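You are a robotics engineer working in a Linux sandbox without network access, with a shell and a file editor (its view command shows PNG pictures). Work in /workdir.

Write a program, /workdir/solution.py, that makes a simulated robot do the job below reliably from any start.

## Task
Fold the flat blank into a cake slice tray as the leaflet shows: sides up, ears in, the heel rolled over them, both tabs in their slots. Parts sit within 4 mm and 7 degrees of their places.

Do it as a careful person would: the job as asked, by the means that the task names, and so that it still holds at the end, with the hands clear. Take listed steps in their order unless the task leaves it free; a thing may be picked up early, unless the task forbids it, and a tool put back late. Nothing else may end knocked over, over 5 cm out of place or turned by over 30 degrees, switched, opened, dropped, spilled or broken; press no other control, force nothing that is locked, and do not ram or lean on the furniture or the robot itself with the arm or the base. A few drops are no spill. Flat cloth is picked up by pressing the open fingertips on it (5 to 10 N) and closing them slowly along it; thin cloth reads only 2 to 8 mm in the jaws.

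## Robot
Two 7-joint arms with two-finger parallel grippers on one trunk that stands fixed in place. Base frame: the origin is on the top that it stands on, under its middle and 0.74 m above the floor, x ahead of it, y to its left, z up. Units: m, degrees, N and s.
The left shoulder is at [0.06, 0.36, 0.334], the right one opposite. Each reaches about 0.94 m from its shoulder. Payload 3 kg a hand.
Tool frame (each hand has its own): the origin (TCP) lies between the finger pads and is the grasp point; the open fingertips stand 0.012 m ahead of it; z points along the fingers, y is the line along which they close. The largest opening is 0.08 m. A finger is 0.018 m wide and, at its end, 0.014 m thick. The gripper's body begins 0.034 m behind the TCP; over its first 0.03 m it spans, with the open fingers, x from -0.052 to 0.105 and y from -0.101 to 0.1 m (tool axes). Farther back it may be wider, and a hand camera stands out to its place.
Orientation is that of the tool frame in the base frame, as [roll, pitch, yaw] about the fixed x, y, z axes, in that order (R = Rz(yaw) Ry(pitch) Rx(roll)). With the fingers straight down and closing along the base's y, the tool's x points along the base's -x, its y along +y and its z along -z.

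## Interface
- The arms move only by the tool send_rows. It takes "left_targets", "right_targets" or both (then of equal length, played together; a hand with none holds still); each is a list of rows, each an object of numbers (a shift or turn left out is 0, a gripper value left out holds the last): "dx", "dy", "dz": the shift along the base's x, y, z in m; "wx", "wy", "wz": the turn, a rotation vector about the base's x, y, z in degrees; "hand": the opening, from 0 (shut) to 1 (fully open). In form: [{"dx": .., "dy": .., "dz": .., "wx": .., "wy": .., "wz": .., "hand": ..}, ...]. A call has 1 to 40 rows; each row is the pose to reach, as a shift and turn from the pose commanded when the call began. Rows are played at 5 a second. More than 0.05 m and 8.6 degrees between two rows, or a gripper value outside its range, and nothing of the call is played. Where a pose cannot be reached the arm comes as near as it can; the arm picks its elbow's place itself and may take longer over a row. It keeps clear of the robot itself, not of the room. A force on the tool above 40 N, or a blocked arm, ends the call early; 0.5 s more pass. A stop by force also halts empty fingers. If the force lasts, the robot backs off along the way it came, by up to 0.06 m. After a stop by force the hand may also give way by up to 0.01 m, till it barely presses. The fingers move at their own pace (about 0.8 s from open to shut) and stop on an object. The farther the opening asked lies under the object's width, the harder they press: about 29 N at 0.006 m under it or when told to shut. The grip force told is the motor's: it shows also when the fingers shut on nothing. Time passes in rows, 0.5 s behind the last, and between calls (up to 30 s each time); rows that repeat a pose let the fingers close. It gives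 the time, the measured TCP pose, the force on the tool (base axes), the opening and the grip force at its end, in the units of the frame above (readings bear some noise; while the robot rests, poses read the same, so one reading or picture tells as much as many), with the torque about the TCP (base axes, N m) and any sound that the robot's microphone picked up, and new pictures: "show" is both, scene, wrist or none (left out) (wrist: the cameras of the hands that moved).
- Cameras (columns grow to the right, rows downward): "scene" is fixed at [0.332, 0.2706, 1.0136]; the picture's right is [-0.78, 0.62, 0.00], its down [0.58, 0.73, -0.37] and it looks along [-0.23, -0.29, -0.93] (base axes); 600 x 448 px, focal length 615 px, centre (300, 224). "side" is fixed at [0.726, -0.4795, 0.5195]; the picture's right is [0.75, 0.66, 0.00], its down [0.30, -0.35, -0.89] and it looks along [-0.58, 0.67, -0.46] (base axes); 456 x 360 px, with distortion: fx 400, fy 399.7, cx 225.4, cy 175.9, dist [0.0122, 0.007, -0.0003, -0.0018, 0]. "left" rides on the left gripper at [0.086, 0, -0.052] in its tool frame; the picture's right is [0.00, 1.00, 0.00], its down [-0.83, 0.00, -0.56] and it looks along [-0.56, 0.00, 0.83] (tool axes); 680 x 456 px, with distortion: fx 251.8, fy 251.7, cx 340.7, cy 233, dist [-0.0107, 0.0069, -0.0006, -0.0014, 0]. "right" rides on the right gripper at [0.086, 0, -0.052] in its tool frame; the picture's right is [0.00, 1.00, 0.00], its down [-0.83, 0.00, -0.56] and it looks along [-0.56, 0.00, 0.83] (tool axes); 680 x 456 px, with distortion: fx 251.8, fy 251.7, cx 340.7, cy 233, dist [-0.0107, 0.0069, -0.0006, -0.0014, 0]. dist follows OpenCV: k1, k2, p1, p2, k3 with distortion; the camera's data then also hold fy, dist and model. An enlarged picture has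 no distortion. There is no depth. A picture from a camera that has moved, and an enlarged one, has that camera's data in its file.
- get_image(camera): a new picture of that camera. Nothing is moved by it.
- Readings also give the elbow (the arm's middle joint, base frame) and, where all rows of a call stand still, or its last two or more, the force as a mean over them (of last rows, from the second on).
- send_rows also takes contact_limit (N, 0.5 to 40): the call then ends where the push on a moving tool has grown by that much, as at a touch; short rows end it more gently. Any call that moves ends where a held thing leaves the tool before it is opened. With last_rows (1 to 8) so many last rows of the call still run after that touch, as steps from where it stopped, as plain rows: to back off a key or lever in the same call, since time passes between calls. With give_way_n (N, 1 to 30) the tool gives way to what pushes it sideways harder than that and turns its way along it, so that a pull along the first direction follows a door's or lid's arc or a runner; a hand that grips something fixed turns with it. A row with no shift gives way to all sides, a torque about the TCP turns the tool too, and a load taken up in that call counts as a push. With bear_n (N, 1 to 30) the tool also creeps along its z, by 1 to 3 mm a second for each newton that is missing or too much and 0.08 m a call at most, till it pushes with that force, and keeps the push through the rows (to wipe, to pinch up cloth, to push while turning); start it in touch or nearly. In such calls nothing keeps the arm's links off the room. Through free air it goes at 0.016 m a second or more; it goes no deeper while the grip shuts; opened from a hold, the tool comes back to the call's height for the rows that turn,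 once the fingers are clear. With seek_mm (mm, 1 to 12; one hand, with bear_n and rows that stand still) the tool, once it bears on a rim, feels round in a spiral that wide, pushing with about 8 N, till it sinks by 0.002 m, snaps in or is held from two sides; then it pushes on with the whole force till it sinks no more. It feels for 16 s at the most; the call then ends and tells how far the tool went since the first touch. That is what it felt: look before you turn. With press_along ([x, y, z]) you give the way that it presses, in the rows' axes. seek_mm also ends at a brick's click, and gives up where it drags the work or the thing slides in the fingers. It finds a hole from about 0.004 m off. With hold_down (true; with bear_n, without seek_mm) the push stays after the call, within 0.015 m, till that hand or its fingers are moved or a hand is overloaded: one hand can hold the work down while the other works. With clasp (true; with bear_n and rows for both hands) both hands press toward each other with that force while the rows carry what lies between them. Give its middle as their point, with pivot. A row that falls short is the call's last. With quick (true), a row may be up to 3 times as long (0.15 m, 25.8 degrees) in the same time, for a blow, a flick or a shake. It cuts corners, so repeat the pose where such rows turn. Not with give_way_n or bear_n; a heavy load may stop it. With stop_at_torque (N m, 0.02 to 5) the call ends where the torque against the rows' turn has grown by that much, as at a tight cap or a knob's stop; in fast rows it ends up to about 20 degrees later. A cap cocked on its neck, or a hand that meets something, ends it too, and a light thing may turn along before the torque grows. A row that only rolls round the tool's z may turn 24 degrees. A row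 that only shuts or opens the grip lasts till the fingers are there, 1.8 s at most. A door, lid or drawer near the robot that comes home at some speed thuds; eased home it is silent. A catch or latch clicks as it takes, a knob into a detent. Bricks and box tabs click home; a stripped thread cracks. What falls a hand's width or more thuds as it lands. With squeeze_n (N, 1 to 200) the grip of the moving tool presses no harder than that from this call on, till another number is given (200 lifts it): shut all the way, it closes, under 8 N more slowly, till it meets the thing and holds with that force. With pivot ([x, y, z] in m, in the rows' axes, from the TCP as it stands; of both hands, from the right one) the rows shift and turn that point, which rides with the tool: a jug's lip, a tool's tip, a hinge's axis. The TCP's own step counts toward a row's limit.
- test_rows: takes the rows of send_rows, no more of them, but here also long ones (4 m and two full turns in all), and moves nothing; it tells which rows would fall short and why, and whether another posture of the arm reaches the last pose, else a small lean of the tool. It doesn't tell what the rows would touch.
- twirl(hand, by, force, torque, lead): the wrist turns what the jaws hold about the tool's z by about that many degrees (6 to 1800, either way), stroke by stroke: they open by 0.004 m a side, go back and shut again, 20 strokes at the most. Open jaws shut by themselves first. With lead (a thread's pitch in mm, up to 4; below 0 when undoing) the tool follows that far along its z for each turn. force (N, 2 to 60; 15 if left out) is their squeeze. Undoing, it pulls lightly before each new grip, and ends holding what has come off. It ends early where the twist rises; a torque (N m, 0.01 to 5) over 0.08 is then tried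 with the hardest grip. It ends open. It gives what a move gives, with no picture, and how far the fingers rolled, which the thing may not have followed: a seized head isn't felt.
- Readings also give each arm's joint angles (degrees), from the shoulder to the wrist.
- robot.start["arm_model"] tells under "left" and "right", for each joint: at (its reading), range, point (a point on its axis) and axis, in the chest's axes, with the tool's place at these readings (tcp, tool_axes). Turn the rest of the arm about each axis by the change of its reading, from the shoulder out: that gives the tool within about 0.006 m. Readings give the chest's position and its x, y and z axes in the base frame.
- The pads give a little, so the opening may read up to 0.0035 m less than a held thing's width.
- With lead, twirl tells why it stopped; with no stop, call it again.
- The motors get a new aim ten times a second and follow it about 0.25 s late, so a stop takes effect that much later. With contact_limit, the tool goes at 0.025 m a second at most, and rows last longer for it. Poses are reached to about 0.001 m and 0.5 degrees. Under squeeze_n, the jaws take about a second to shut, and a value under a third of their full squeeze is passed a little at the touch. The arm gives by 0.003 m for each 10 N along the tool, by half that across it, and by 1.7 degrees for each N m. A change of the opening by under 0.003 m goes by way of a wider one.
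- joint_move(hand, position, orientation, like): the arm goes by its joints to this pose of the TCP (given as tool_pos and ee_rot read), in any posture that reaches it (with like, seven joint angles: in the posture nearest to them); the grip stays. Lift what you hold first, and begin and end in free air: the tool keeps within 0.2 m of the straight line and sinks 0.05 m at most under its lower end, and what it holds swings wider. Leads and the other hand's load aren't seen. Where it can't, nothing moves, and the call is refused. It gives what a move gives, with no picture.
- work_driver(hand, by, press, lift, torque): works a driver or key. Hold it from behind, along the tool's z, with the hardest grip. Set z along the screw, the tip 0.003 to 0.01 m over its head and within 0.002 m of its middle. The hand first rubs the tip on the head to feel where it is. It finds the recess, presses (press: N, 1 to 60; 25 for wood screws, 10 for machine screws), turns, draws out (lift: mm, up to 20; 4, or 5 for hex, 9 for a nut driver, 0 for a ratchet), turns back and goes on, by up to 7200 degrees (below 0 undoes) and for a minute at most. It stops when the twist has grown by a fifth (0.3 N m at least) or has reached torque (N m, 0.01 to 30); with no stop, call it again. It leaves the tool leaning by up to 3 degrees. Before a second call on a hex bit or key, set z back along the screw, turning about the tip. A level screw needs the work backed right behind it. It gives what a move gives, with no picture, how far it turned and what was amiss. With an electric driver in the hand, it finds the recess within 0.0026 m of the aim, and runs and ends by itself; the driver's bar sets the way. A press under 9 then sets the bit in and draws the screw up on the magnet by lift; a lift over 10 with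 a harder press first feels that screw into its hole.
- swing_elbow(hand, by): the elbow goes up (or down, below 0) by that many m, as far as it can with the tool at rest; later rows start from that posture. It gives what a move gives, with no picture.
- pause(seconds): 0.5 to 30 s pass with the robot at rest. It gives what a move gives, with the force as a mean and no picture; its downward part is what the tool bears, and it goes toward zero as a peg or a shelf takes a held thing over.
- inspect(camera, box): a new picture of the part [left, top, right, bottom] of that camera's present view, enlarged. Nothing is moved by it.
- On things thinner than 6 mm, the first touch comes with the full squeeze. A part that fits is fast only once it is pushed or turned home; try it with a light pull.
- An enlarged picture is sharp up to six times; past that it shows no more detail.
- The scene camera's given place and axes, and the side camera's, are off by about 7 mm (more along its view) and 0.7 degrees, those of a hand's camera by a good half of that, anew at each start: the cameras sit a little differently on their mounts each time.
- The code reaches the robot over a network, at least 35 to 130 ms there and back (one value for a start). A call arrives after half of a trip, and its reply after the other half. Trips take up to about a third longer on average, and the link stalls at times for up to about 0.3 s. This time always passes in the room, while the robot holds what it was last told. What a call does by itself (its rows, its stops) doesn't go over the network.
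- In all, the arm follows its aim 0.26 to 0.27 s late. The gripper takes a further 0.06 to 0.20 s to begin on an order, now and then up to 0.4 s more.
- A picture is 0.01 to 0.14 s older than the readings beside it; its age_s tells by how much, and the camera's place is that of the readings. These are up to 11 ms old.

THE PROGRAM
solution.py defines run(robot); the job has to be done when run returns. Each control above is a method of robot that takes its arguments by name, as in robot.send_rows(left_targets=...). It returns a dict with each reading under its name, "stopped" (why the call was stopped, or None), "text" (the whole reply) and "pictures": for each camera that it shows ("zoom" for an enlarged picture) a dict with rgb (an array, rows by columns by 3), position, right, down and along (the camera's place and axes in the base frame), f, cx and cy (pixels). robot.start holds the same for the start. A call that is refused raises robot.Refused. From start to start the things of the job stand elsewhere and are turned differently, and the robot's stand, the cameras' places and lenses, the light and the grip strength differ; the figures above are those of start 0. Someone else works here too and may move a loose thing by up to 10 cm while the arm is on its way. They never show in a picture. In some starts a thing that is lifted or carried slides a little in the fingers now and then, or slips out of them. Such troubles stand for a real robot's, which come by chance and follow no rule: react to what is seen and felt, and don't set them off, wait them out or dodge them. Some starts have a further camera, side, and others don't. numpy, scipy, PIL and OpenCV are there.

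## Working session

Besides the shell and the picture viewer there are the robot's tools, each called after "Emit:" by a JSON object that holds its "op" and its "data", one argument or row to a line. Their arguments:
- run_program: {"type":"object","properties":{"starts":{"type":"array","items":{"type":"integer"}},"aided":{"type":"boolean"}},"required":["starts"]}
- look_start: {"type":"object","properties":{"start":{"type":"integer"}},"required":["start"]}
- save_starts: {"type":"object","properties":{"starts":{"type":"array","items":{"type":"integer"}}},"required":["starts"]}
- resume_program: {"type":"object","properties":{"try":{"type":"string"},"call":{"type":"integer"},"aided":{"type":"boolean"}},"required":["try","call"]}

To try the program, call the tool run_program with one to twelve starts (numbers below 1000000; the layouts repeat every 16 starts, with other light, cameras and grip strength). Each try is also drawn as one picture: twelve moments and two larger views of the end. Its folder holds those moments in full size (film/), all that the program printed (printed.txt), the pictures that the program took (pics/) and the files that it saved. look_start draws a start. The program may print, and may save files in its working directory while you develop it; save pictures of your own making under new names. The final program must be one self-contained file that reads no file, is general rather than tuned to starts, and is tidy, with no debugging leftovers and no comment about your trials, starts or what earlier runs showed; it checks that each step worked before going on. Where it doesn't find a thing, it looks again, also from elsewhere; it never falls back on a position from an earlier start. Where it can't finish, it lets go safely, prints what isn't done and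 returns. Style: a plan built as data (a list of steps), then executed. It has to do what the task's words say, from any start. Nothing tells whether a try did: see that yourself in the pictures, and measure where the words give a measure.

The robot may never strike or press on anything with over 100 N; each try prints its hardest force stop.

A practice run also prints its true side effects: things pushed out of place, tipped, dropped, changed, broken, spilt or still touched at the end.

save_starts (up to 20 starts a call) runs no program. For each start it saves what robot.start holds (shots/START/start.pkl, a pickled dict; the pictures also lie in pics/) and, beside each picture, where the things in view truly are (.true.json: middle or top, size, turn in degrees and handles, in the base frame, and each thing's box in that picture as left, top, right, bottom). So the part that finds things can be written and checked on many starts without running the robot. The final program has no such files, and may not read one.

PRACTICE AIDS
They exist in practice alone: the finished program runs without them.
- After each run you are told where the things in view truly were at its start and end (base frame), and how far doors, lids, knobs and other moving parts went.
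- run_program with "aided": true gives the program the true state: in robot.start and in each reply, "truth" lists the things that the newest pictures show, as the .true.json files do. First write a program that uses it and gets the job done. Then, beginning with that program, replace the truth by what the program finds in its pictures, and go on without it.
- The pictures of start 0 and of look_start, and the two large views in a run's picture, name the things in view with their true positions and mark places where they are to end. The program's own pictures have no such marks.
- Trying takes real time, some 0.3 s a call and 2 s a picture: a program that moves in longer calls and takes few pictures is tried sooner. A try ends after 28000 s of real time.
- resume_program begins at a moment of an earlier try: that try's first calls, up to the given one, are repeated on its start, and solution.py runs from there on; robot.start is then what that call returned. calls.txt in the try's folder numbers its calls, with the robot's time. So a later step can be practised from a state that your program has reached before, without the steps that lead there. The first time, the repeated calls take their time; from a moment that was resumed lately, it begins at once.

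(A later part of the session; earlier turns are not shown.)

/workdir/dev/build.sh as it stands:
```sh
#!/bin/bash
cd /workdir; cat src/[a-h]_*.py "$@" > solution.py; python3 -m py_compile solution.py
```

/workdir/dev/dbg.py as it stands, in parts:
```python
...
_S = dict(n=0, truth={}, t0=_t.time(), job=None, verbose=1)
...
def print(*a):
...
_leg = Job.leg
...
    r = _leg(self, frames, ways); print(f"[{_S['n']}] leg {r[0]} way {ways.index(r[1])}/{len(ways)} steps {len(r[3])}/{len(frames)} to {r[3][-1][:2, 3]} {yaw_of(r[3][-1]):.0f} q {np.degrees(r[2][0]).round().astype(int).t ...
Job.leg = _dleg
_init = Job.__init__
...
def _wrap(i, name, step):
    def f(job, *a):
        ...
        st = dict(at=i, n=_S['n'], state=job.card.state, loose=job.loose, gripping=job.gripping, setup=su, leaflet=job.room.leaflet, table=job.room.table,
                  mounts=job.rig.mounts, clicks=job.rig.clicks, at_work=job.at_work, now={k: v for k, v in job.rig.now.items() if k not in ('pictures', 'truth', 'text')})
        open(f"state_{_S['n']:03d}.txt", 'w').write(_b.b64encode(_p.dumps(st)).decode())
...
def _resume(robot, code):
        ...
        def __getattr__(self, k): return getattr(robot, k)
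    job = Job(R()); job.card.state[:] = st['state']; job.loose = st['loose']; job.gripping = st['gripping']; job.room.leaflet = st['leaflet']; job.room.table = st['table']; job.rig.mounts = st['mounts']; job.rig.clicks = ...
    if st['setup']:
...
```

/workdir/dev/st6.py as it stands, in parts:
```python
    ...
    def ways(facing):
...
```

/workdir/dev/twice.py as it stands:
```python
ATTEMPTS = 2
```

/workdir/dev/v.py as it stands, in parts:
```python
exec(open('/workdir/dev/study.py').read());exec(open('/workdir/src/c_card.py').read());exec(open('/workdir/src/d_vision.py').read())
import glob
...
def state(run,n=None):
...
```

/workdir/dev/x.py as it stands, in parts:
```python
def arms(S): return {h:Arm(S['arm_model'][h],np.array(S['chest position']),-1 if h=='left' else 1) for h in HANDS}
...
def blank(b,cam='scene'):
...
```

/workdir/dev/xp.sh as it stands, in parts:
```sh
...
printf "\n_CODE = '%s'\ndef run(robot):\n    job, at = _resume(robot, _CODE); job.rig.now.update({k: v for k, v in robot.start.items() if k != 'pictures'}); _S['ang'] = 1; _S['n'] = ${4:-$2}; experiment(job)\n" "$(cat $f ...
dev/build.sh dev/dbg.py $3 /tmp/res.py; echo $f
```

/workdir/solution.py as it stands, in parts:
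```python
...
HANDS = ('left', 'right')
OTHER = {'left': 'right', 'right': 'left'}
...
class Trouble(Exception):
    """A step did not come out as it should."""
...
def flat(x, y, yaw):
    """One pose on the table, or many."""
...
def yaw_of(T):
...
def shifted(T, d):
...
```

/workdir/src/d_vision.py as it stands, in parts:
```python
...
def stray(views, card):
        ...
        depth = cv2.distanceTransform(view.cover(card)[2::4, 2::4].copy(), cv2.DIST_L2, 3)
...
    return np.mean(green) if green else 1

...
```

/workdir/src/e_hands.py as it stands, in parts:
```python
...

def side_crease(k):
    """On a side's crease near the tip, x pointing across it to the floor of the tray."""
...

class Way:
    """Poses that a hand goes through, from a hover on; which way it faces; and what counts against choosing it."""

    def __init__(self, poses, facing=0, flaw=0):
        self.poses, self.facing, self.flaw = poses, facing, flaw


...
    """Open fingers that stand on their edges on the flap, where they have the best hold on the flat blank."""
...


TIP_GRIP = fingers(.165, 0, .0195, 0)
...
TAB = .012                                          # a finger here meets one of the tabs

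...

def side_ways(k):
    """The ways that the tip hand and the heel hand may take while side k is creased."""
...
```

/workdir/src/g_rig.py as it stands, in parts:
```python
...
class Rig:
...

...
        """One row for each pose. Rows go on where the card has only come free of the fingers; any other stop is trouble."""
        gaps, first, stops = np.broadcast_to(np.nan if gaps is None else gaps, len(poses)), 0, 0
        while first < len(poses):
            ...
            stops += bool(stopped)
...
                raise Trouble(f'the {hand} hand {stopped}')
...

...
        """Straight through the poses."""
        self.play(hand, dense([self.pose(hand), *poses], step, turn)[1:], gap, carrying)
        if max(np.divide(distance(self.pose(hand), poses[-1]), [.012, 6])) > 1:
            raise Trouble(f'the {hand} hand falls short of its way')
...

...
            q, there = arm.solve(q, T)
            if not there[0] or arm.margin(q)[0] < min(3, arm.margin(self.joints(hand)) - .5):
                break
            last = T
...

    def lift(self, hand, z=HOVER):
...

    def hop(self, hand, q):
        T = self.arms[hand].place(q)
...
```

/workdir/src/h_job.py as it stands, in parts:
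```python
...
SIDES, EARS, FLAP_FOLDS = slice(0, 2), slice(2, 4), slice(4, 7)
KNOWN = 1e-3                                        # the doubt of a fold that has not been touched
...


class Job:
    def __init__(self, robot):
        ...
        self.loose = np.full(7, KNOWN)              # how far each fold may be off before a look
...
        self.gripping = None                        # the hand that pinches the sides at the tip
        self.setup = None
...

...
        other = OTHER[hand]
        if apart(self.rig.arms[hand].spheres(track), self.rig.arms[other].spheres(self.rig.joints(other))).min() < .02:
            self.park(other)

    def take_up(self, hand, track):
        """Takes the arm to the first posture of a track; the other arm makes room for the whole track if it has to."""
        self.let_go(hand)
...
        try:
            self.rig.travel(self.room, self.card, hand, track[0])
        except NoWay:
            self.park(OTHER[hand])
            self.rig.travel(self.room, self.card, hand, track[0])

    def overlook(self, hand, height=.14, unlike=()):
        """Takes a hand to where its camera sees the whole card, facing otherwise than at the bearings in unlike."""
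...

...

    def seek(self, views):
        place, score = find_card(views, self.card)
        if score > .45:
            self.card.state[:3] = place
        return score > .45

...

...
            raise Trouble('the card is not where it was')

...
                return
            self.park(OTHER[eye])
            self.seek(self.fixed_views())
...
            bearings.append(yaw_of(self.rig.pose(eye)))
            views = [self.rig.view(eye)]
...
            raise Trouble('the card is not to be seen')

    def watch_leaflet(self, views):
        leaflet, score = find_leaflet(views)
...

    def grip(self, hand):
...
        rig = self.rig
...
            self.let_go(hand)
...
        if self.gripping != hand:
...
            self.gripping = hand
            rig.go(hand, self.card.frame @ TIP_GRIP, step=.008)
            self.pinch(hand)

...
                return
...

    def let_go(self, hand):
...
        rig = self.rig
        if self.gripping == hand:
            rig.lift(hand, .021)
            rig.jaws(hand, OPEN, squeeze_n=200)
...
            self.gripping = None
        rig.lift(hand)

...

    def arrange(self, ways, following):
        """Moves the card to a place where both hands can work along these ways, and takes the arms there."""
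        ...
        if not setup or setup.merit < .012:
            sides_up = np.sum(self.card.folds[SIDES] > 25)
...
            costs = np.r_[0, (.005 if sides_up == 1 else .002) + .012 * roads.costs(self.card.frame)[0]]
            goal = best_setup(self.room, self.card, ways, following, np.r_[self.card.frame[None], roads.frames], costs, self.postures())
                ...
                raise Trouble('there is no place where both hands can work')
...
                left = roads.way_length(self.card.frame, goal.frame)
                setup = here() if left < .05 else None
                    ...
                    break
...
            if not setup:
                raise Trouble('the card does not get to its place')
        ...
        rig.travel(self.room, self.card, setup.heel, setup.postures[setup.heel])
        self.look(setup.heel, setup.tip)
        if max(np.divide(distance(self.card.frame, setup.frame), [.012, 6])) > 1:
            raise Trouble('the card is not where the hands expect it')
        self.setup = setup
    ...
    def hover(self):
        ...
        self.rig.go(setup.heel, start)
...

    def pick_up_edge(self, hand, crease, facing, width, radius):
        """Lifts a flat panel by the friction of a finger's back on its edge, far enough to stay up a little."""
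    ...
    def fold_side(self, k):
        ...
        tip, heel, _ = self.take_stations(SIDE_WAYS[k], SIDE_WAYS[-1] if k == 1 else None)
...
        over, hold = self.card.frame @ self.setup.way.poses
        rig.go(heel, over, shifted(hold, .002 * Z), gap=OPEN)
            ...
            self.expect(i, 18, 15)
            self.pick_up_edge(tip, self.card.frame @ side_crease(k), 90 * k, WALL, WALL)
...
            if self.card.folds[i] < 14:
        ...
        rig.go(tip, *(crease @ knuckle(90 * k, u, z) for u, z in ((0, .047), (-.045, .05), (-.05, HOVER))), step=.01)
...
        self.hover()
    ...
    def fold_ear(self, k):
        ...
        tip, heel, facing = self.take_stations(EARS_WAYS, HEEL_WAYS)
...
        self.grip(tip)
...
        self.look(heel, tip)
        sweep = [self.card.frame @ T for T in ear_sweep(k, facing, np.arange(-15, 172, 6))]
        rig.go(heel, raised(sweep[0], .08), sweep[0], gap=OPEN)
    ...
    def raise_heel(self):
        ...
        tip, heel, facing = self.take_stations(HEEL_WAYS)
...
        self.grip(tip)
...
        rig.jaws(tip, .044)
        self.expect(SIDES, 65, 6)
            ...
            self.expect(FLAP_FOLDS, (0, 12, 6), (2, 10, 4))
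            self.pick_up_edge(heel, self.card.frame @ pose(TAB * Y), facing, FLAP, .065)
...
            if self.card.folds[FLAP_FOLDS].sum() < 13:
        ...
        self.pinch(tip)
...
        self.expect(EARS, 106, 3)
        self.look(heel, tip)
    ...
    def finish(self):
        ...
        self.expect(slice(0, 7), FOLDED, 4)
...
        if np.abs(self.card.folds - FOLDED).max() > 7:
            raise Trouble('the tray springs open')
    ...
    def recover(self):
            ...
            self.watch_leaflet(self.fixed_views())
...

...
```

```bash
cd /workdir
python3 - <<'E'
p='src/e_hands.py'; s=open(p).read()
a=s.index("TIP_GRIP = "); b=s.index("TAB = .012")
s=s[:a]+'''class Way:
    """Poses that a hand goes through, from a hover on; which way it faces; and what counts against choosing it."""

    def __init__(self, poses, facing=0, flaw=0):
        self.poses, self.facing, self.flaw = poses, facing, flaw


def drag_ways(u, facings, flaw):
    """Open fingers that stand on their edges on the flap, where they have the best hold on the flat blank."""
    spots = [flat(u, 0, facing) @ fingers(.009 * np.sign(lean), 0, THICK + .0023, 0, lean) for facing in facings for lean in (10, -10)]
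    return [Way([raised(T, .06), T], flaw=flaw) for T in spots]


TIP_GRIP = fingers(.165, 0, .0195, 0)
TIP_ENTRY = fingers(.2, 0, .0195, 0)
TIP_WAY = Way([raised(TIP_ENTRY), TIP_ENTRY, TIP_GRIP])
RESTING = .0153                                     # the fingertips are lower than this when the hand lies on the upright sides
ALONG_FLAP = drag_ways(-.059, (90, -90), .3)
HANDLES = [drag_ways(-.011, (0, 180), 0) + drag_ways(-.05, (0, 180), .2) + ALONG_FLAP, ALONG_FLAP, [TIP_WAY]]     # by sides up
'''+s[b:]
a=s.index("def drag_spot"); b=s.index("def side_crease")
s=s[:a]+s[b:]
a=s.rindex("class Way:"); b=s.index("def side_ways")
s=s[:a]+s[b:]
s=s.replace("[Way(TIP_WAY)]","[TIP_WAY]")
open(p,'w').write(s)

p='src/d_vision.py'; s=open(p).read()
s=s.replace('''        green += list(view.green[(depth > 3.5) & (depth < 7)] > .85)
''','''        inset = max(3.5, .003 * view.picture['f'] / view.camera[2, 3])
        green += list(view.green[(depth > inset) & (depth < 2 * inset)] > .85)
''')
open(p,'w').write(s)

p='src/g_rig.py'; s=open(p).read()
s=s.replace('''    def play(self, hand, poses, gaps=None, **options):
        """One row for each pose. Rows go on where the card has only come free of the fingers; any other stop is trouble."""
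''','''    def play(self, hand, poses, gaps=None, carrying=False, **options):
        """One row for each pose. Rows go on where the card has only come free of the fingers; any other stop is trouble."""
''').replace("if stopped and ('left the tool' not in stopped or stops > 3):","if stopped and (carrying or 'left the tool' not in stopped or stops > 3):")
s=s.replace('''    def go(self, hand, *poses, gap=None, step=.025, turn=6):''','''    def go(self, hand, *poses, gap=None, step=.025, turn=6, carrying=False):''').replace("step, turn)[1:], gap)\n","step, turn)[1:], gap, carrying)\n")
a=s.index("    def lift("); b=s.index("    def hop(")
s=s[:a]+'''    def toward(self, hand, goal):
        """Goes straight to a pose, or as far toward it as the arm's posture lets it."""
        arm, q, last = self.arms[hand], self.joints(hand)[None], self.pose(hand)
        for T in dense([last, goal], .01)[1:]:
            q, there = arm.solve(q, T)
            if not there[0] or arm.margin(q)[0] < min(3, arm.margin(self.joints(hand)) - .5):
                break
            last = T
        if distance(last, self.pose(hand))[0] > .003:
            self.go(hand, last)

    def lift(self, hand, z=HOVER):
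        if self.pose(hand)[2, 3] < z + TIP:
            self.toward(hand, raised(self.pose(hand), z))

'''+s[b:]
open(p,'w').write(s)

p='src/h_job.py'; s=open(p).read()
s=s.replace('''KNOWN = 1e-3                                        # the doubt of a fold that has not been touched
''','''KNOWN = 1e-3                                        # the doubt of a fold that has not been touched
SPRUNG = 57                                         # the angle that a creased side springs back to
FLAP_SHAPES = (0, 0, 0), (0, 14, 6), (20, 30, 8), (33, 42, 10), (50, 60, 42), (90, 90, 90)      # by how far it had been rolled
''')
s=s.replace('''        self.gripping = None                        # the hand''','''        self.at_work = slice(0, 0), ()              # the folds that are being made, and the angles that they may be left at
        self.gripping = None                        # the hand''')
a=s.index("    def measure("); b=s.index("    def watch_leaflet")
s=s[:a]+'''    def measure(self, views, place=None, widely=False):
        """Fits the card to the views, widely also from other angles of the folds at work, and takes the best that they bear out."""
        best, (which, others) = (.12,), self.at_work
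        for angles in (None, *others * widely):
            card, loose = Card(self.card.state[:3] if place is None else place, self.card.folds), self.loose.copy()
            if angles is not None:
                card.folds[which], loose[which] = angles, 12
            card, doubt, agrees = fit(views, card, np.r_[PLACE, loose])
            value = agrees.sum() + .04 * (angles is None)
            if value > best[0] and max(doubt[:3] / [.001, .001, .6]) < 1 and stray(views, card) < .05:
                best = value, card, np.minimum(loose, np.maximum(doubt[3:] * 4, 2))
        if len(best) > 1:
            self.card, self.loose = best[1:]
        return len(best) > 1

    def seek(self, views):
        place, score = find_card(views, self.card)
        if score > .45:
            self.card.state[:3] = place
        return score > .45

    def sight(self, views, widely):
        return self.measure(views, widely=widely) or any(self.measure(views, find_card([view], self.card)[0], True) for view in views)

    def look(self, *hands, widely=False):
        if not self.sight([self.rig.view(hand) for hand in hands], widely):
            raise Trouble('the card is not where it was')

    def look_around(self):
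        """Finds the card wherever it lies: with the hands where they are, then with the fixed cameras and from elsewhere."""
        views, bearings = [self.rig.view(hand) for hand in HANDS], []
        for eye in HANDS * 2:
            if self.sight(views, True):
                return
            self.park(OTHER[eye])
            self.seek(self.fixed_views())
            self.overlook(eye, .19, bearings)
            bearings.append(yaw_of(self.rig.pose(eye)))
            views = [self.rig.view(eye)]
        if not self.sight(views, True):
            raise Trouble('the card is not to be seen')

'''+s[b:]
a=s.index("    def grip(self"); b=s.index("    def arrange(")
s=s[:a]+'''    def grip(self, hand):
        """Pinches the sides upright at the tip, from the hover over the entry, or anew if the card has slid in the fingers."""
        rig = self.rig
        if self.gripping == hand and max(np.divide(distance(raised(rig.pose(hand)), self.card.frame @ raised(TIP_GRIP)), [.006, 5])) > 1:
            self.let_go(hand)
            self.look(hand, OTHER[hand])
        if self.gripping != hand:
            rig.go(hand, *self.card.frame @ TIP_WAY.poses[:2], gap=OPEN)
            self.gripping = hand
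            rig.go(hand, self.card.frame @ TIP_GRIP, step=.008)
            self.pinch(hand)

    def pin(self, force):
        """Lays the tip hand on the top edges of the sides and presses; what it bears by friction alone would fade."""
        for _ in range(8):
            self.rig.press(self.gripping, force)
            if self.rig.pose(self.gripping)[2, 3] < RESTING + TIP:
                return
            self.rig.call('pause', seconds=1.5)
        raise Trouble('the tip hand does not come to rest on the sides')

    def let_go(self, hand):
        """Takes a hand off the card. The sides spring out against the open fingers, so these back off the tip first."""
        rig = self.rig
        if self.gripping == hand:
            rig.lift(hand, .021)
            rig.jaws(hand, OPEN, squeeze_n=200)
            self.expect(SIDES, SPRUNG, 15)
            rig.toward(hand, rig.pose(hand) @ np.linalg.inv(TIP_GRIP) @ TIP_ENTRY)
            self.gripping = None
        rig.lift(hand)

    def reach(self, hand, q, way, frames, approach):
        """How far along the frames the arm can take the card from each posture q, and leave it: track, frames passed, ease."""
        poses, n = np.array([*approach, *frames @ way.poses[-1]]), len(approach)
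        tracks, eases = follow(self.room, hand, q, np.broadcast_to(poses, (len(q), *poses.shape)))
        for track, ease in zip(tracks, eases):
            passed = np.flatnonzero(ease[n:] > 0)
            leaving = frames[passed, None] @ np.array(dense(way.poses[-2:], .02)[-2::-1])
            passed = passed[follow(self.room, hand, track[n + passed], leaving)[1][:, -1] > 0]
            if passed.any():
                yield track[:n + passed[-1] + 1], frames[:passed[-1] + 1], ease[n + passed[-1]]

    def leg(self, frames, ways):
        """The hand and the handle that best take the card on along the frames: hand, way, track and the frames passed."""
        best = None
        for hand, way in itertools.product(HANDS, ways):
            arm, now, approach = self.rig.arms[hand], self.rig.joints(hand), frames[0] @ np.array(dense(way.poses, .04)[:-1])
            q = np.r_[arm.postures(approach[:1])[1], arm.solve(now[None], approach[0], 12)[0]]
            for track, passed, ease in self.reach(hand, q, way, frames, approach):
                value = (1 - way.flaw) * len(passed) / len(frames) + 15 * ease - .02 * np.abs(track[0] - now).sum()
                if not best or value > best[0]:
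                    best = value, hand, way, track, passed
        if not best:
            raise Trouble('no hand can move the card from where it lies')
        return best[1:]

    def slide(self, hand, frames, **options):
        """Moves the hand that has hold of the card, so that the card goes through the frames."""
        grasp = np.linalg.inv(self.card.frame) @ self.rig.pose(hand)
        try:
            self.rig.go(hand, *frames[1:] @ grasp, **options)
        finally:
            self.card.put(self.rig.pose(hand) @ np.linalg.inv(grasp))

    def drag(self, frames, ways):
        """Presses the open fingers on the flap and slides the blank some way along the frames."""
        rig = self.rig
        hand, way, track, frames = self.leg(frames, ways)
        if np.abs(track[0] - rig.joints(hand)).max() > .3:
            self.take_up(hand, track)
            self.look(hand)
        if distance(self.card.frame, frames[0])[0] < .01:
            rig.go(hand, *(self.card.frame @ shifted(way.poses[-1], z * Z) for z in (.03, .002)), gap=OPEN)
            rig.press(hand, 9)
            self.slide(hand, frames, step=.004, turn=2)
            rig.lift(hand)
            self.look(hand)

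    def carry(self, frames, ways):
        """Slides the tray some way along the frames by its tip; if it slides in the fingers, they let go and look."""
        rig, hand = self.rig, self.gripping
        onward = list(self.reach(hand, rig.joints(hand)[None], TIP_WAY, frames, [])) if hand else []
        if onward:
            track, frames, _ = onward[0]
            self.make_room(hand, track)
        else:
            hand, _, track, frames = self.leg(frames, ways)
            self.let_go(OTHER[hand])
            self.take_up(hand, track)
            self.look(hand)
            if distance(self.card.frame, frames[0])[0] > .01:
                return
            self.grip(hand)
        rig.lift(hand, .0195)
        gap = rig.gap(hand)
        self.slide(hand, frames, step=.012, turn=3, carrying=True)
        if abs(rig.gap(hand) - gap) > .002:
            self.let_go(hand)
            self.look(hand)

'''+s[b:]
s=s.replace('''    def take_up(self, hand, track):
        """Takes the arm to the first posture of a track; the other arm makes room for the whole track if it has to."""
        other = OTHER[hand]
        self.let_go(hand)
        if apart(self.rig.arms[hand].spheres(track), self.rig.arms[other].spheres(self.rig.joints(other))).min() < .02:
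            self.park(other)
        try:
            self.rig.travel(self.room, self.card, hand, track[0])
        except NoWay:
            self.park(other)
''','''    def make_room(self, hand, track):
        other = OTHER[hand]
        if apart(self.rig.arms[hand].spheres(track), self.rig.arms[other].spheres(self.rig.joints(other))).min() < .02:
            self.park(other)

    def take_up(self, hand, track):
        """Takes the arm to the first posture of a track; the other arm makes room for the whole track if it has to."""
        self.let_go(hand)
        self.make_room(hand, track)
        try:
            self.rig.travel(self.room, self.card, hand, track[0])
        except NoWay:
            self.park(OTHER[hand])
''')
s=s.replace('''            spots = HANDLES[sides_up]
            roads = Roads(self.room, self.card, [spot for spot, grade in spots if grade == spots[0][1]])
''','''            handles = HANDLES[sides_up]
            roads = Roads(self.room, self.card, [way.poses[-1] for way in handles[:4]])
''').replace('''                (self.carry if sides_up == 2 else self.drag)(roads.route(self.card.frame, goal.frame), spots)
''','''                frames = np.array(dense(roads.route(self.card.frame, goal.frame), .02, 8)[:16])
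                (self.carry if sides_up == 2 else self.drag)(frames, handles)
''').replace("for _ in range(20):\n                left","for _ in range(25):\n                left")
s=s.replace("        self.look(setup.heel, setup.tip)\n\n    def pick_up_edge","        self.look(setup.heel, setup.tip, widely=True)\n\n    def pick_up_edge")
s=s.replace('''        over, hold = self.card.frame''','''        self.at_work = i, (0, 20, 40, SPRUNG)
        over, hold = self.card.frame''')
s=s.replace('''90 * k, WALL, WALL)
            self.look(tip, heel)''','''90 * k, WALL, WALL)
            self.look(tip, heel, widely=True)''').replace("self.expect(i, 57, 15)","self.expect(i, SPRUNG, 15)")
s=s.replace('''        self.grip(tip)
        rig.press(tip, 17)
        self.look(heel, tip)
''','''        self.at_work = i, (0, 30, 60, 90)
        self.grip(tip)
        self.pin(22)
        self.look(heel, tip)
''')
s=s.replace('''        self.grip(tip)
        rig.jaws(tip, .044)''','''        self.at_work = FLAP_FOLDS, FLAP_SHAPES
        self.grip(tip)
        rig.lift(tip, .0195)
        rig.jaws(tip, .044)''').replace('''FLAP, .065)
            self.look(heel, tip)''','''FLAP, .065)
            self.look(heel, tip, widely=True)''').replace("        rig.press(tip, 12)\n","        self.pin(18)\n")
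s=s.replace("        self.look(*HANDS)\n        if np.abs","        self.look(*HANDS, widely=True)\n        if np.abs").replace("self.look(*HANDS, patient=True)","self.look_around()")
open(p,'w').write(s)

p='dev/dbg.py'; s=open(p).read()
a=s.index("def _dleg"); b=s.index("Job.leg = _dleg")
s=s[:a]+'''def _dleg(self, frames, ways):
    r = _leg(self, frames, ways); print(f"[{_S['n']}] leg {r[0]} way {ways.index(r[1])}/{len(ways)} steps {len(r[3])}/{len(frames)} to {r[3][-1][:2, 3]} {yaw_of(r[3][-1]):.0f} q {np.degrees(r[2][0]).round().astype(int).tolist()}"); return r
'''+s[b:]
s=s.replace("clicks=job.rig.clicks,","clicks=job.rig.clicks, at_work=job.at_work,").replace("job.rig.clicks = st['clicks']","job.rig.clicks = st['clicks']; job.at_work = st.get('at_work', job.at_work)")
open(p,'w').write(s)
E
dev/build.sh dev/dbg.py dev/twice.py; python3 -c "
exec(open('solution.py').read()); print('ok')"; grep -n "DRAG_SPOTS\|drag_spot\|TIP_WAY" solution.py
```

```text
[0] ok
606:TIP_WAY = Way([raised(TIP_ENTRY), TIP_ENTRY, TIP_GRIP])
609:HANDLES = [drag_ways(-.011, (0, 180), 0) + drag_ways(-.05, (0, 180), .2) + ALONG_FLAP, ALONG_FLAP, [TIP_WAY]]     # by sides up
640:EARS_WAYS, HEEL_WAYS = (([TIP_WAY], [way(facing) for facing in (90, -90)]) for way in (ears_way, heel_way))
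1154:            rig.go(hand, *self.card.frame @ TIP_WAY.poses[:2], gap=OPEN)
1229:        onward = list(self.reach(hand, rig.joints(hand)[None], TIP_WAY, frames, [])) if hand else []
```

```bash
cd /workdir; sed -i 's/sides_up = np.sum(self.card.folds\[SIDES\] > 25)/sides_up = int(self.card.folds[SIDES].max() > 10) + int(self.card.folds[SIDES].min() > 45)/' src/h_job.py; dev/build.sh dev/dbg.py dev/twice.py; cat > dev/l.sh <<'E'
#!/bin/bash
# l.sh RUN: the log without the moves
grep -v "^  \[\|^   true\|^   mounts" /workdir/runs/$1*/log.txt | grep -v " fit " | cut -c1-${2:-170}
E
chmod +x dev/l.sh
```

```text
(no output)
```

Emit:
{"op": "run_program", "data": {
  "starts": [0,1,3,5],
  "aided": true
}}

```text
start 0: the program ran to its end; ended at 262 s after 137 calls; force stops 1, the hardest at 40 N; side effects: none; picture: runs/058_start0/film.png
truly, at the start (base frame, m): cake slice blank middle [0.193, 0.028, 0.001], turned -153.0 degrees; letter k block middle [0.23, 0.48, 0.012], turned 98.0 degrees; cake slice blank left ear middle [0.229, 0.157, 0.001], turned to -0.0 degrees (shut 107.0, open 0.0); cake slice blank left side middle [0.249, 0.045, 0.001], turned to -0.0 degrees (shut 90.0, open 0.0); letter b block middle [0.22, 0.55, 0.012], turned 84.0 degrees
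truly, at the end (base frame, m): cake slice blank middle [0.257, 0.086, 0.001], turned -160.0 degrees; cake slice blank left ear middle [0.294, 0.209, 0.026], turned to 0.3 degrees (shut 107.0, open 0.0); cake slice blank heel wall middle [0.216, 0.196, 0.001], turned to -0.0 degrees (shut 90.0, open 0.0); cake slice blank wall top middle [0.205, 0.227, 0.001], turned to 0.3 degrees (shut 90.0, open 0.0); cake slice blank left side middle [0.3, 0.096, 0.027], turned to 59.2 degrees (shut 90.0, open 0.0); cake slice blank right side middle [0.207, 0.056, 0.003], turned to 3.5 degrees (shut 90.0, open 0.0); cake slice blank inner wall middle [0.194, 0.255, 0.001], turned to 0.0 degrees (shut 90.0, open 0.0); cake slice blank right ear middle [0.138, 0.146, 0.003], turned to 0.3 degrees (shut 107.0, open 0.0); letter k block middle [0.23, 0.48, 0.012], turned 98.0 degrees; letter y block middle [0.15, 0.49, 0.012], turned -87.0 degrees; letter b block middle [0.22, 0.55, 0.012], turned 84.0 degrees; letter e block middle [0.14, 0.56, 0.012], turned 100.0 degrees; leaflet middle [-0.204, 0.035, 0.133], turned 86.0 degrees
truly, parts that move: cake slice blank left ear turns from 107 (shut) to 0 (open) degrees: -0 at the start, -0 to 0.3 on the way, 0.3 at the end; cake slice blank left side turns from 90 (shut) to 0 (open) degrees: -0 at the start, -0 to 119.7 on the way, 59.2 at the end; cake slice blank heel wall turns from 90 (shut) to 0 (open) degrees: -0 at the start, -0 to 0.2 on the way, -0 at the end; cake slice blank wall top turns from 90 (shut) to 0 (open) degrees: -0 at the start, -0 to 0.3 on the way, 0.3 at the end; cake slice blank inner wall turns from 90 (shut) to 0 (open) degrees: -0 at the start, -0 to -0 on the way, 0 at the end; cake slice blank right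 side turns from 90 (shut) to 0 (open) degrees: -0 at the start, -0 to 3.5 on the way, 3.5 at the end; cake slice blank right ear turns from 107 (shut) to 0 (open) degrees: -0 at the start, -0 to 0.3 on the way, 0.3 at the end
[24] fold the left side up: the card is not where it was
[109] fold the right side up: the side did not come up
[135] fold the right side up: the right hand stopped in row 1 (right hand): the force on the tool passed its limit at 40 N (the readings are from after the stop); the commanded pose is now the measured one
[137] not done: fold the right side up; turn the left ear in; turn the right ear in; raise the heel wall; roll the heel over the ears; press the tabs into their slots; let go and see that the tray holds

start 1: the program ran to its end; ended at 206 s after 114 calls; force stops 0; side effects: none; picture: runs/058_start1/film.png
truly, at the start (base frame, m): cake slice blank middle [0.17, -0.008, 0.001], turned 9.0 degrees; leaflet middle [0.437, 0.021, 0.133], turned -75.0 degrees; cake slice blank right ear middle [0.275, -0.091, 0.001], turned to -0.0 degrees (shut 107.0, open 0.0); cake slice blank right side middle [0.226, 0.011, 0.001], turned to -0.0 degrees (shut 90.0, open 0.0)
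truly, at the end (base frame, m): cake slice blank middle [0.203, -0.174, 0.001], turned 39.0 degrees; cake slice blank left ear middle [0.207, -0.302, 0.026], turned to 0.3 degrees (shut 107.0, open 0.0); cake slice blank heel wall middle [0.277, -0.266, 0.001], turned to -0.0 degrees (shut 90.0, open 0.0); cake slice blank wall top middle [0.297, -0.291, 0.001], turned to 0.3 degrees (shut 90.0, open 0.0); cake slice blank right ear middle [0.328, -0.205, 0.026], turned to 0.3 degrees (shut 107.0, open 0.0); cake slice blank right side middle [0.234, -0.141, 0.026], turned to 57.7 degrees (shut 90.0, open 0.0); cake slice blank inner wall middle [0.316, -0.314, 0.001], turned to 0.0 degrees (shut 90.0, open 0.0); cake slice blank left side middle [0.165, -0.196, 0.027], turned to 58.1 degrees (shut 90.0, open 0.0); leaflet middle [0.437, 0.021, 0.133], turned -75.0 degrees; letter y block middle [0.15, -0.49, 0.012], turned 93.0 degrees; letter k block middle [0.07, -0.48, 0.012], turned -82.0 degrees; letter e block middle [0.16, -0.56, 0.012], turned -80.0 degrees; letter b block middle [0.08, -0.55, 0.012], turned -96.0 degrees
truly, parts that move: cake slice blank right ear turns from 107 (shut) to 0 (open) degrees: -0 at the start, -0 to 0.3 on the way, 0.3 at the end; cake slice blank right side turns from 90 (shut) to 0 (open) degrees: -0 at the start, -0 to 117.5 on the way, 57.7 at the end; cake slice blank left side turns from 90 (shut) to 0 (open) degrees: -0 at the start, -0 to 118.2 on the way, 58.1 at the end; cake slice blank heel wall turns from 90 (shut) to 0 (open) degrees: -0 at the start, -0 to 0.2 on the way, -0 at the end; cake slice blank left ear turns from 107 (shut) to 0 (open) degrees: -0 at the start, -0 to 0.3 on the way, 0.3 at the end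; cake slice blank wall top turns from 90 (shut) to 0 (open) degrees: -0 at the start, -0 to 0.3 on the way, 0.3 at the end; cake slice blank inner wall turns from 90 (shut) to 0 (open) degrees: -0 at the start, -0 to -0 on the way, 0 at the end
[109] turn the left ear in: no hand can move the card from where it lies
[114] turn the left ear in: no hand can move the card from where it lies
[114] not done: turn the left ear in; turn the right ear in; raise the heel wall; roll the heel over the ears; press the tabs into their slots; let go and see that the tray holds

start 3: the program ran to its end; ended at 363 s after 168 calls; force stops 0; side effects: none; picture: runs/058_start3/film.png
truly, at the start (base frame, m): cake slice blank middle [0.17, -0.032, 0.001], turned 68.0 degrees; leaflet middle [0.504, 0.01, 0.133], turned -89.0 degrees; cake slice blank inner wall middle [0.338, -0.098, 0.001], turned to -0.0 degrees (shut 90.0, open 0.0); cake slice blank left ear middle [0.228, -0.152, 0.001], turned to -0.0 degrees (shut 107.0, open 0.0); cake slice blank wall top middle [0.31, -0.087, 0.001], turned to -0.0 degrees (shut 90.0, open 0.0); cake slice blank right ear middle [0.295, 0.016, 0.001], turned to -0.0 degrees (shut 107.0, open 0.0); cake slice blank heel wall middle [0.28, -0.075, 0.001], turned to -0.0 degrees (shut 90.0, open 0.0); letter y block middle [0.15, -0.49, 0.012], turned 93.0 degrees
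truly, at the end (base frame, m): cake slice blank middle [0.309, 0.133, 0.001], turned 9.0 degrees; cake slice blank left side middle [0.265, 0.132, 0.027], turned to 59.1 degrees (shut 90.0, open 0.0); cake slice blank right side middle [0.351, 0.146, 0.027], turned to 59.1 degrees (shut 90.0, open 0.0); cake slice blank left ear middle [0.272, 0.038, 0.038], turned to 87.2 degrees (shut 107.0, open 0.0); cake slice blank right ear middle [0.375, 0.055, 0.038], turned to 85.1 degrees (shut 107.0, open 0.0); cake slice blank inner wall middle [0.339, -0.044, 0.003], turned to 0.2 degrees (shut 90.0, open 0.0); cake slice blank wall top middle [0.334, -0.015, 0.002], turned to 0.4 degrees (shut 90.0, open 0.0); cake slice blank heel wall middle [0.329, 0.017, 0.001], turned to 0.7 degrees (shut 90.0, open 0.0); leaflet middle [0.504, 0.01, 0.133], turned -89.0 degrees
truly, parts that move: cake slice blank inner wall turns from 90 (shut) to 0 (open) degrees: -0 at the start, -0 to 0.2 on the way, 0.2 at the end; cake slice blank left ear turns from 107 (shut) to 0 (open) degrees: -0 at the start, -0 to 116.4 on the way, 87.2 at the end; cake slice blank wall top turns from 90 (shut) to 0 (open) degrees: -0 at the start, -0 to 0.4 on the way, 0.4 at the end; cake slice blank right ear turns from 107 (shut) to 0 (open) degrees: -0 at the start, -0 to 85.3 on the way, 85.1 at the end; cake slice blank heel wall turns from 90 (shut) to 0 (open) degrees: -0 at the start, -0 to 0.7 on the way, 0.7 at the end; cake slice blank left side turns from 90 (shut) to 0 (open) degrees: -0 at the start, -0 to 118.7 on the way, 59.1 at the end; cake slice blank right side turns from 90 (shut) to 0 (open) degrees: -0 at the start, -0 to 118.7 on the way, 59.1 at the end
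[149] raise the heel wall: the card is not where it was
[168] raise the heel wall: the card is not where it was
[168] not done: raise the heel wall; roll the heel over the ears; press the tabs into their slots; let go and see that the tray holds

start 5: the program ran to its end; ended at 284 s after 161 calls; force stops 0; side effects: none; picture: runs/058_start5/film.png
truly, at the start (base frame, m): cake slice blank middle [0.139, 0.013, 0.001], turned 2.0 degrees; leaflet middle [0.41, -0.126, 0.133], turned -103.0 degrees; cake slice blank right ear middle [0.232, -0.082, 0.001], turned to -0.0 degrees (shut 107.0, open 0.0); cake slice blank right side middle [0.196, 0.025, 0.001], turned to -0.0 degrees (shut 90.0, open 0.0)
truly, at the end (base frame, m): cake slice blank middle [0.223, 0.175, 0.001], turned 139.0 degrees; cake slice blank left ear middle [0.348, 0.201, 0.026], turned to 0.3 degrees (shut 107.0, open 0.0); cake slice blank heel wall middle [0.3, 0.263, 0.001], turned to 0.0 degrees (shut 90.0, open 0.0); cake slice blank wall top middle [0.322, 0.288, 0.001], turned to -0.2 degrees (shut 90.0, open 0.0); cake slice blank right side middle [0.186, 0.2, 0.027], turned to 59.3 degrees (shut 90.0, open 0.0); cake slice blank right ear middle [0.233, 0.303, 0.026], turned to 0.3 degrees (shut 107.0, open 0.0); cake slice blank inner wall middle [0.342, 0.31, 0.001], turned to 0.2 degrees (shut 90.0, open 0.0); cake slice blank left side middle [0.251, 0.142, 0.027], turned to 58.8 degrees (shut 90.0, open 0.0); leaflet middle [0.41, -0.126, 0.133], turned -103.0 degrees
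truly, parts that move: cake slice blank right ear turns from 107 (shut) to 0 (open) degrees: -0 at the start, -0 to 0.4 on the way, 0.3 at the end; cake slice blank right side turns from 90 (shut) to 0 (open) degrees: -0 at the start, -0 to 120.5 on the way, 59.3 at the end; cake slice blank heel wall turns from 90 (shut) to 0 (open) degrees: -0 at the start, -0 to 0.2 on the way, 0 at the end; cake slice blank wall top turns from 90 (shut) to 0 (open) degrees: -0 at the start, -0.2 to 0.2 on the way, -0.2 at the end; cake slice blank left side turns from 90 (shut) to 0 (open) degrees: -0 at the start, -0 to 119.7 on the way, 58.8 at the end; cake slice blank inner wall turns from 90 (shut) to 0 (open) degrees: -0 at the start, -0 to 0.3 on the way, 0.2 at the end; cake slice blank left ear turns from 107 (shut) to 0 (open) degrees: -0 at the start, -0 to 0.3 on the way, 0.3 at the end
[82] fold the left side up: the side did not come up
[156] turn the left ear in: no hand can move the card from where it lies
[161] turn the left ear in: no hand can move the card from where it lies
[161] not done: turn the left ear in; turn the right ear in; raise the heel wall; roll the heel over the ears; press the tabs into their slots; let go and see that the tray holds
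```

```bash
cd /workdir; sed -n '/^\[2[0-4]\] fit/p' runs/058_start0/log.txt | cut -c1-200 | head -8; echo; sed -n '/== .* fold the right side/,$p' runs/058_start0/log.txt | grep -v " fit \|join" | cut -c1-150 | head -50; echo; sed -n '/== .* fold the left side/,/did not come/p' runs/058_start5/log.txt | tail -24 | cut -c1-190
```

```text
[22] fit 0.1523 0.1053 297.9 moved [-2.086 -4.427] 1.2 folds [0 0 0 0 0 0 0] agree 9.70 [ 0 2524 2392 1004 1188 944 60 1592] stray 0.00 doubt 0.1 0.1 0.1 | err 0.2 0.2 0.9 true [0 0 0 0 0 0 0]
[22] fit 0.1523 0.1053 297.9 moved [-0.01 -0.014] -0.0 folds [0 0 0 0 0 0 0] agree 7.34 [ 0 1848 1836 832 824 768 48 1184] stray 0.00 doubt 0.1 0.1 0.0 | err 0.2 0.2 0.9 true [0 0 0 0 0 0 0]
[24] fit 0.1535 0.1059 297.9 moved [-0.026 1.356] 0.0 folds [0 0 0 0 0 0 0] agree 0.57 [ 0 0 0 128 128 120 8 188] stray 0.18 doubt 0.2 0.3 0.2 | err 0.1 1.6 0.9 true [0 0 0 0 0 0 0]
[24] fit 0.1535 0.1059 297.9 moved [ 3.198 -0.095] -0.1 folds [0 0 0 0 0 0 0] agree 0.57 [ 0 0 0 128 128 120 8 188] stray 0.18 doubt 0.2 0.3 0.2 | err 0.1 1.6 0.9 true [0 0 0 0 0 0 0]

== [85] fold the right side up t 261
[85] setup R of 1: ease 19 merit 14 [0.226 0.165] -71 tip right 90 way 1 [[-30, 20, 84, 160, -49, 27, -27], [66, 19, -32, 153, -139, -15, 15]] t 262
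  [86] send l n3 p -10.5 -20.6 88.8 F -0.5 1.0 -0.9 g 80.3/0
  [92] send l n3 p -10.4 18.2 4.8 F -0.1 0.3 1.0 g 80.3/0
  [93] send l n1 p -10.0 17.9 2.4 F -0.6 1.5 3.6 g 80.2/0
  [94] send l n1 p -9.7 17.8 2.1 F -2.7 0.4 8.2 g 79.5/0
  [95] send l n1 p -9.6 17.9 1.9 F 0.2 -2.4 17.5 g 79.4/0
  [96] send l n1 p -9.7 17.8 1.9 F 1.4 -2.0 26.7 g 79.4/0
  [97] send r n1 p 179.9 -81.2 90.3 F -0.7 -0.8 -0.2 g 0.0/22
  [100] send r n1 p 179.7 -80.9 74.3 F -0.1 0.0 0.2 g 0.0/23
  [101] send r n3 p 179.9 -81.9 6.8 F -0.2 -0.5 0.8 g 0.0/23
  [102] send r n1 p 180.3 -81.5 0.7 F 0.5 -0.7 0.2 g 0.0/23
  [103] send r n6 bear p 178.5 -76.5 0.7 F 0.5 -3.8 0.8 g 0.0/23
  [104] send r n22 bear p 175.6 -68.4 27.3 F 0.1 0.6 0.3 g 0.0/23
  [105] send r n22 bear p 163.9 -30.9 35.8 F 0.2 0.2 0.2 g 0.0/23
  [106] send r n4 p 167.2 -42.4 39.9 F -0.0 -1.3 0.6 g 0.0/22
  [107] send r n6 p 182.1 -84.1 50.3 F 1.1 0.5 -0.6 g 0.0/23
fold the right side up: the side did not come up
  [110] send l n4 p -8.7 17.2 81.2 F -1.0 0.1 -0.1 g 80.3/0
  [111] send r n2 p 181.6 -88.7 89.8 F 0.3 1.1 -0.1 g 0.0/23
[113] leaflet [-0.108  0.018] 175 score 0.44
== [115] fold the right side up t 300
[115] setup R of 1: ease 19 merit 15 [0.224 0.166] -70 tip right 90 way 1 [[-29, 20, 84, 159, -49, 27, -28], [66, 18, -32, 154, -139, -14, 16]] t 300
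  [116] send l n1 p -9.1 19.2 89.5 F -0.8 0.7 -0.5 g 80.3/0
  [121] send l n3 p -9.8 17.7 5.6 F 0.1 -0.1 -0.2 g 80.3/0
  [122] send l n1 p -9.8 18.3 2.4 F 0.6 0.2 2.0 g 80.3/0
  [123] send l n1 p -9.8 18.4 2.1 F -1.3 -0.3 8.7 g 80.2/0
  [124] send l n1 p -9.8 18.4 2.0 F -1.6 0.6 22.3 g 80.2/0
  [125] send l n1 p -9.8 18.4 2.0 F -1.1 0.9 26.7 g 80.2/0
  [126] send r n1 p 180.1 -81.4 91.0 F -0.1 0.3 -0.2 g 0.0/22
  [129] send r n1 p 181.2 -80.9 74.2 F -0.3 -0.4 -0.7 g 0.0/22
  [130] send r n3 p 178.8 -81.1 4.5 F -0.0 -0.3 -0.1 g 0.0/23
  [131] send r n1 p 180.3 -81.7 2.0 F -0.2 -1.0 -0.5 g 0.0/23
  [132] send r n1 p 180.5 -81.8 1.2 F -0.0 -0.4 0.2 g 0.0/23
  [133] send r n1 p 180.5 -81.7 1.3 F 0.0 -0.5 0.1 g 0.0/23
  [134] send r n1 p 180.5 -81.8 1.3 F 0.0 -0.2 0.0 g 0.0/22
  [135] send r n1 p 180.4 -82.9 0.5 F 0.3 -0.1 0.5 g 0.1/0 STOP stopped in row 1 (right hand): the force on the tool passed its limit at 40 N (the rea
fold the right side up: the right hand stopped in row 1 (right hand): the force on the tool passed its limit at 40 N (the readings are from after the 
  [136] send l n4 p -9.7 18.3 89.1 F -0.7 0.1 -0.8 g 80.3/0
  [137] send r n4 p 180.3 -81.0 89.2 F 0.3 0.5 0.1 g 0.0/0
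not done: fold the right side up; turn the left ear in; turn the right ear in; raise the heel wall; roll the heel over the ears; press the tabs into t

  [152] send r n13 p 175.0 -66.5 90.4 F -0.5 -0.0 -0.7 g 0.1/28
  [153] send l n2 p -24.1 17.4 28.8 F 0.6 0.1 -0.8 g 80.1/0
  [154] send l n1 p -24.6 18.8 34.9 F 0.1 0.5 -1.2 g 80.1/0
[156] fit 0.2806 0.2422 -131.3 moved [ 2.1 -0.636] -0.6 folds [59 59 0 0 0 0 0] agree 0.90 [ 0 180 168 88 92 108 16 244] stray 0.00 doubt 0.1 0.2 0.1 | err -0.9 -1.1 -0.3 true [59 59 0 0 0 0
[156] fit 0.2806 0.2426 -131.5 moved [ 1.738 -0.867] -0.8 folds [58 8 0 0 0 0 0] agree 0.68 [ 0 152 4 112 48 116 16 236] stray 0.06 doubt 0.2 0.2 0.1 | err -1.3 -1.6 -0.5 true [59 59 0 0 0 0
[156] fit 0.2806 0.2428 -131.5 moved [ 1.62 -1.05] -0.8 folds [58 28 0 0 0 0 0] agree 0.74 [ 0 156 4 108 60 152 16 244] stray 0.05 doubt 0.2 0.2 0.1 | err -1.4 -1.8 -0.5 true [59 59 0 0 0 0 
[156] fit 0.2806 0.2426 -131.5 moved [ 1.758 -0.903] -0.8 folds [58 43 0 0 0 0 0] agree 0.73 [ 0 144 8 108 92 128 16 236] stray 0.05 doubt 0.2 0.2 0.1 | err -1.3 -1.6 -0.5 true [59 59 0 0 0 
[156] fit 0.2806 0.2422 -131.3 moved [ 2.1 -0.636] -0.6 folds [59 59 0 0 0 0 0] agree 0.90 [ 0 180 168 88 92 108 16 244] stray 0.00 doubt 0.1 0.2 0.1 | err -0.9 -1.1 -0.3 true [59 59 0 0 0 0
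== [156] turn the left ear in t 325
[156] setup ears of 1: None t 325
[156] setup ears of 30133: ease 17 merit 10 [0.281 0.077] 50 tip left 90 way 0 [[-8, 1, 27, 161, -1, 18, -109], [94, 9, -27, 150, 11, 22, 97]] t 339
turn the left ear in: no hand can move the card from where it lies
  [157] send l n3 p -26.5 17.6 90.7 F 0.2 -0.5 0.2 g 80.1/0
[159] leaflet [ 0.317 -0.105] -13 score 0.69
[161] fit 0.2805 0.2409 -130.8 moved [0.962 0.82 ] 0.5 folds [63 57 0 0 0 0 0] agree 1.13 [ 0 200 228 144 192 108 8 248] stray 0.00 doubt 0.2 0.2 0.1 | err 0.0 0.5 0.2 true [59 59 0 0 0 0 0]
[161] fit 0.2802 0.2426 -131.2 moved [-0.112 -0.569] 0.1 folds [59 16 0 0 0 0 0] agree 0.76 [ 0 168 4 116 76 140 8 252] stray 0.09 doubt 0.2 0.3 0.1 | err -1.1 -1.5 -0.2 true [59 59 0 0 0 0 
[161] fit 0.2801 0.2427 -131.2 moved [-0.134 -0.672] 0.1 folds [59 30 0 0 0 0 0] agree 0.74 [ 0 180 4 120 80 124 8 224] stray 0.07 doubt 0.2 0.3 0.1 | err -1.1 -1.6 -0.2 true [59 59 0 0 0 0 
[161] fit 0.2803 0.2422 -131.0 moved [ 0.204 -0.233] 0.3 folds [60 51 0 0 0 0 0] agree 0.90 [ 0 200 36 136 160 104 8 252] stray 0.07 doubt 0.2 0.3 0.1 | err -0.7 -0.9 -0.0 true [59 59 0 0 0 
[161] fit 0.2806 0.2408 -130.8 moved [0.986 0.884] 0.5 folds [63 57 0 0 0 0 0] agree 1.11 [ 0 200 216 144 192 108 8 240] stray 0.00 doubt 0.2 0.2 0.1 | err 0.0 0.6 0.2 true [59 59 0 0 0 0 0]
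== [161] turn the left ear in t 349
[161] setup ears of 1: None t 349
[161] setup ears of 30133: ease 17 merit 10 [0.281 0.077] 50 tip left 90 way 0 [[-8, 1, 27, 161, -1, 18, -109], [94, 9, -27, 150, 11, 22, 97]] t 363
turn the left ear in: no hand can move the card from where it lies
not done: turn the left ear in; turn the right ear in; raise the heel wall; roll the heel over the ears; press the tabs into their slots; let go and see that the tray holds
```

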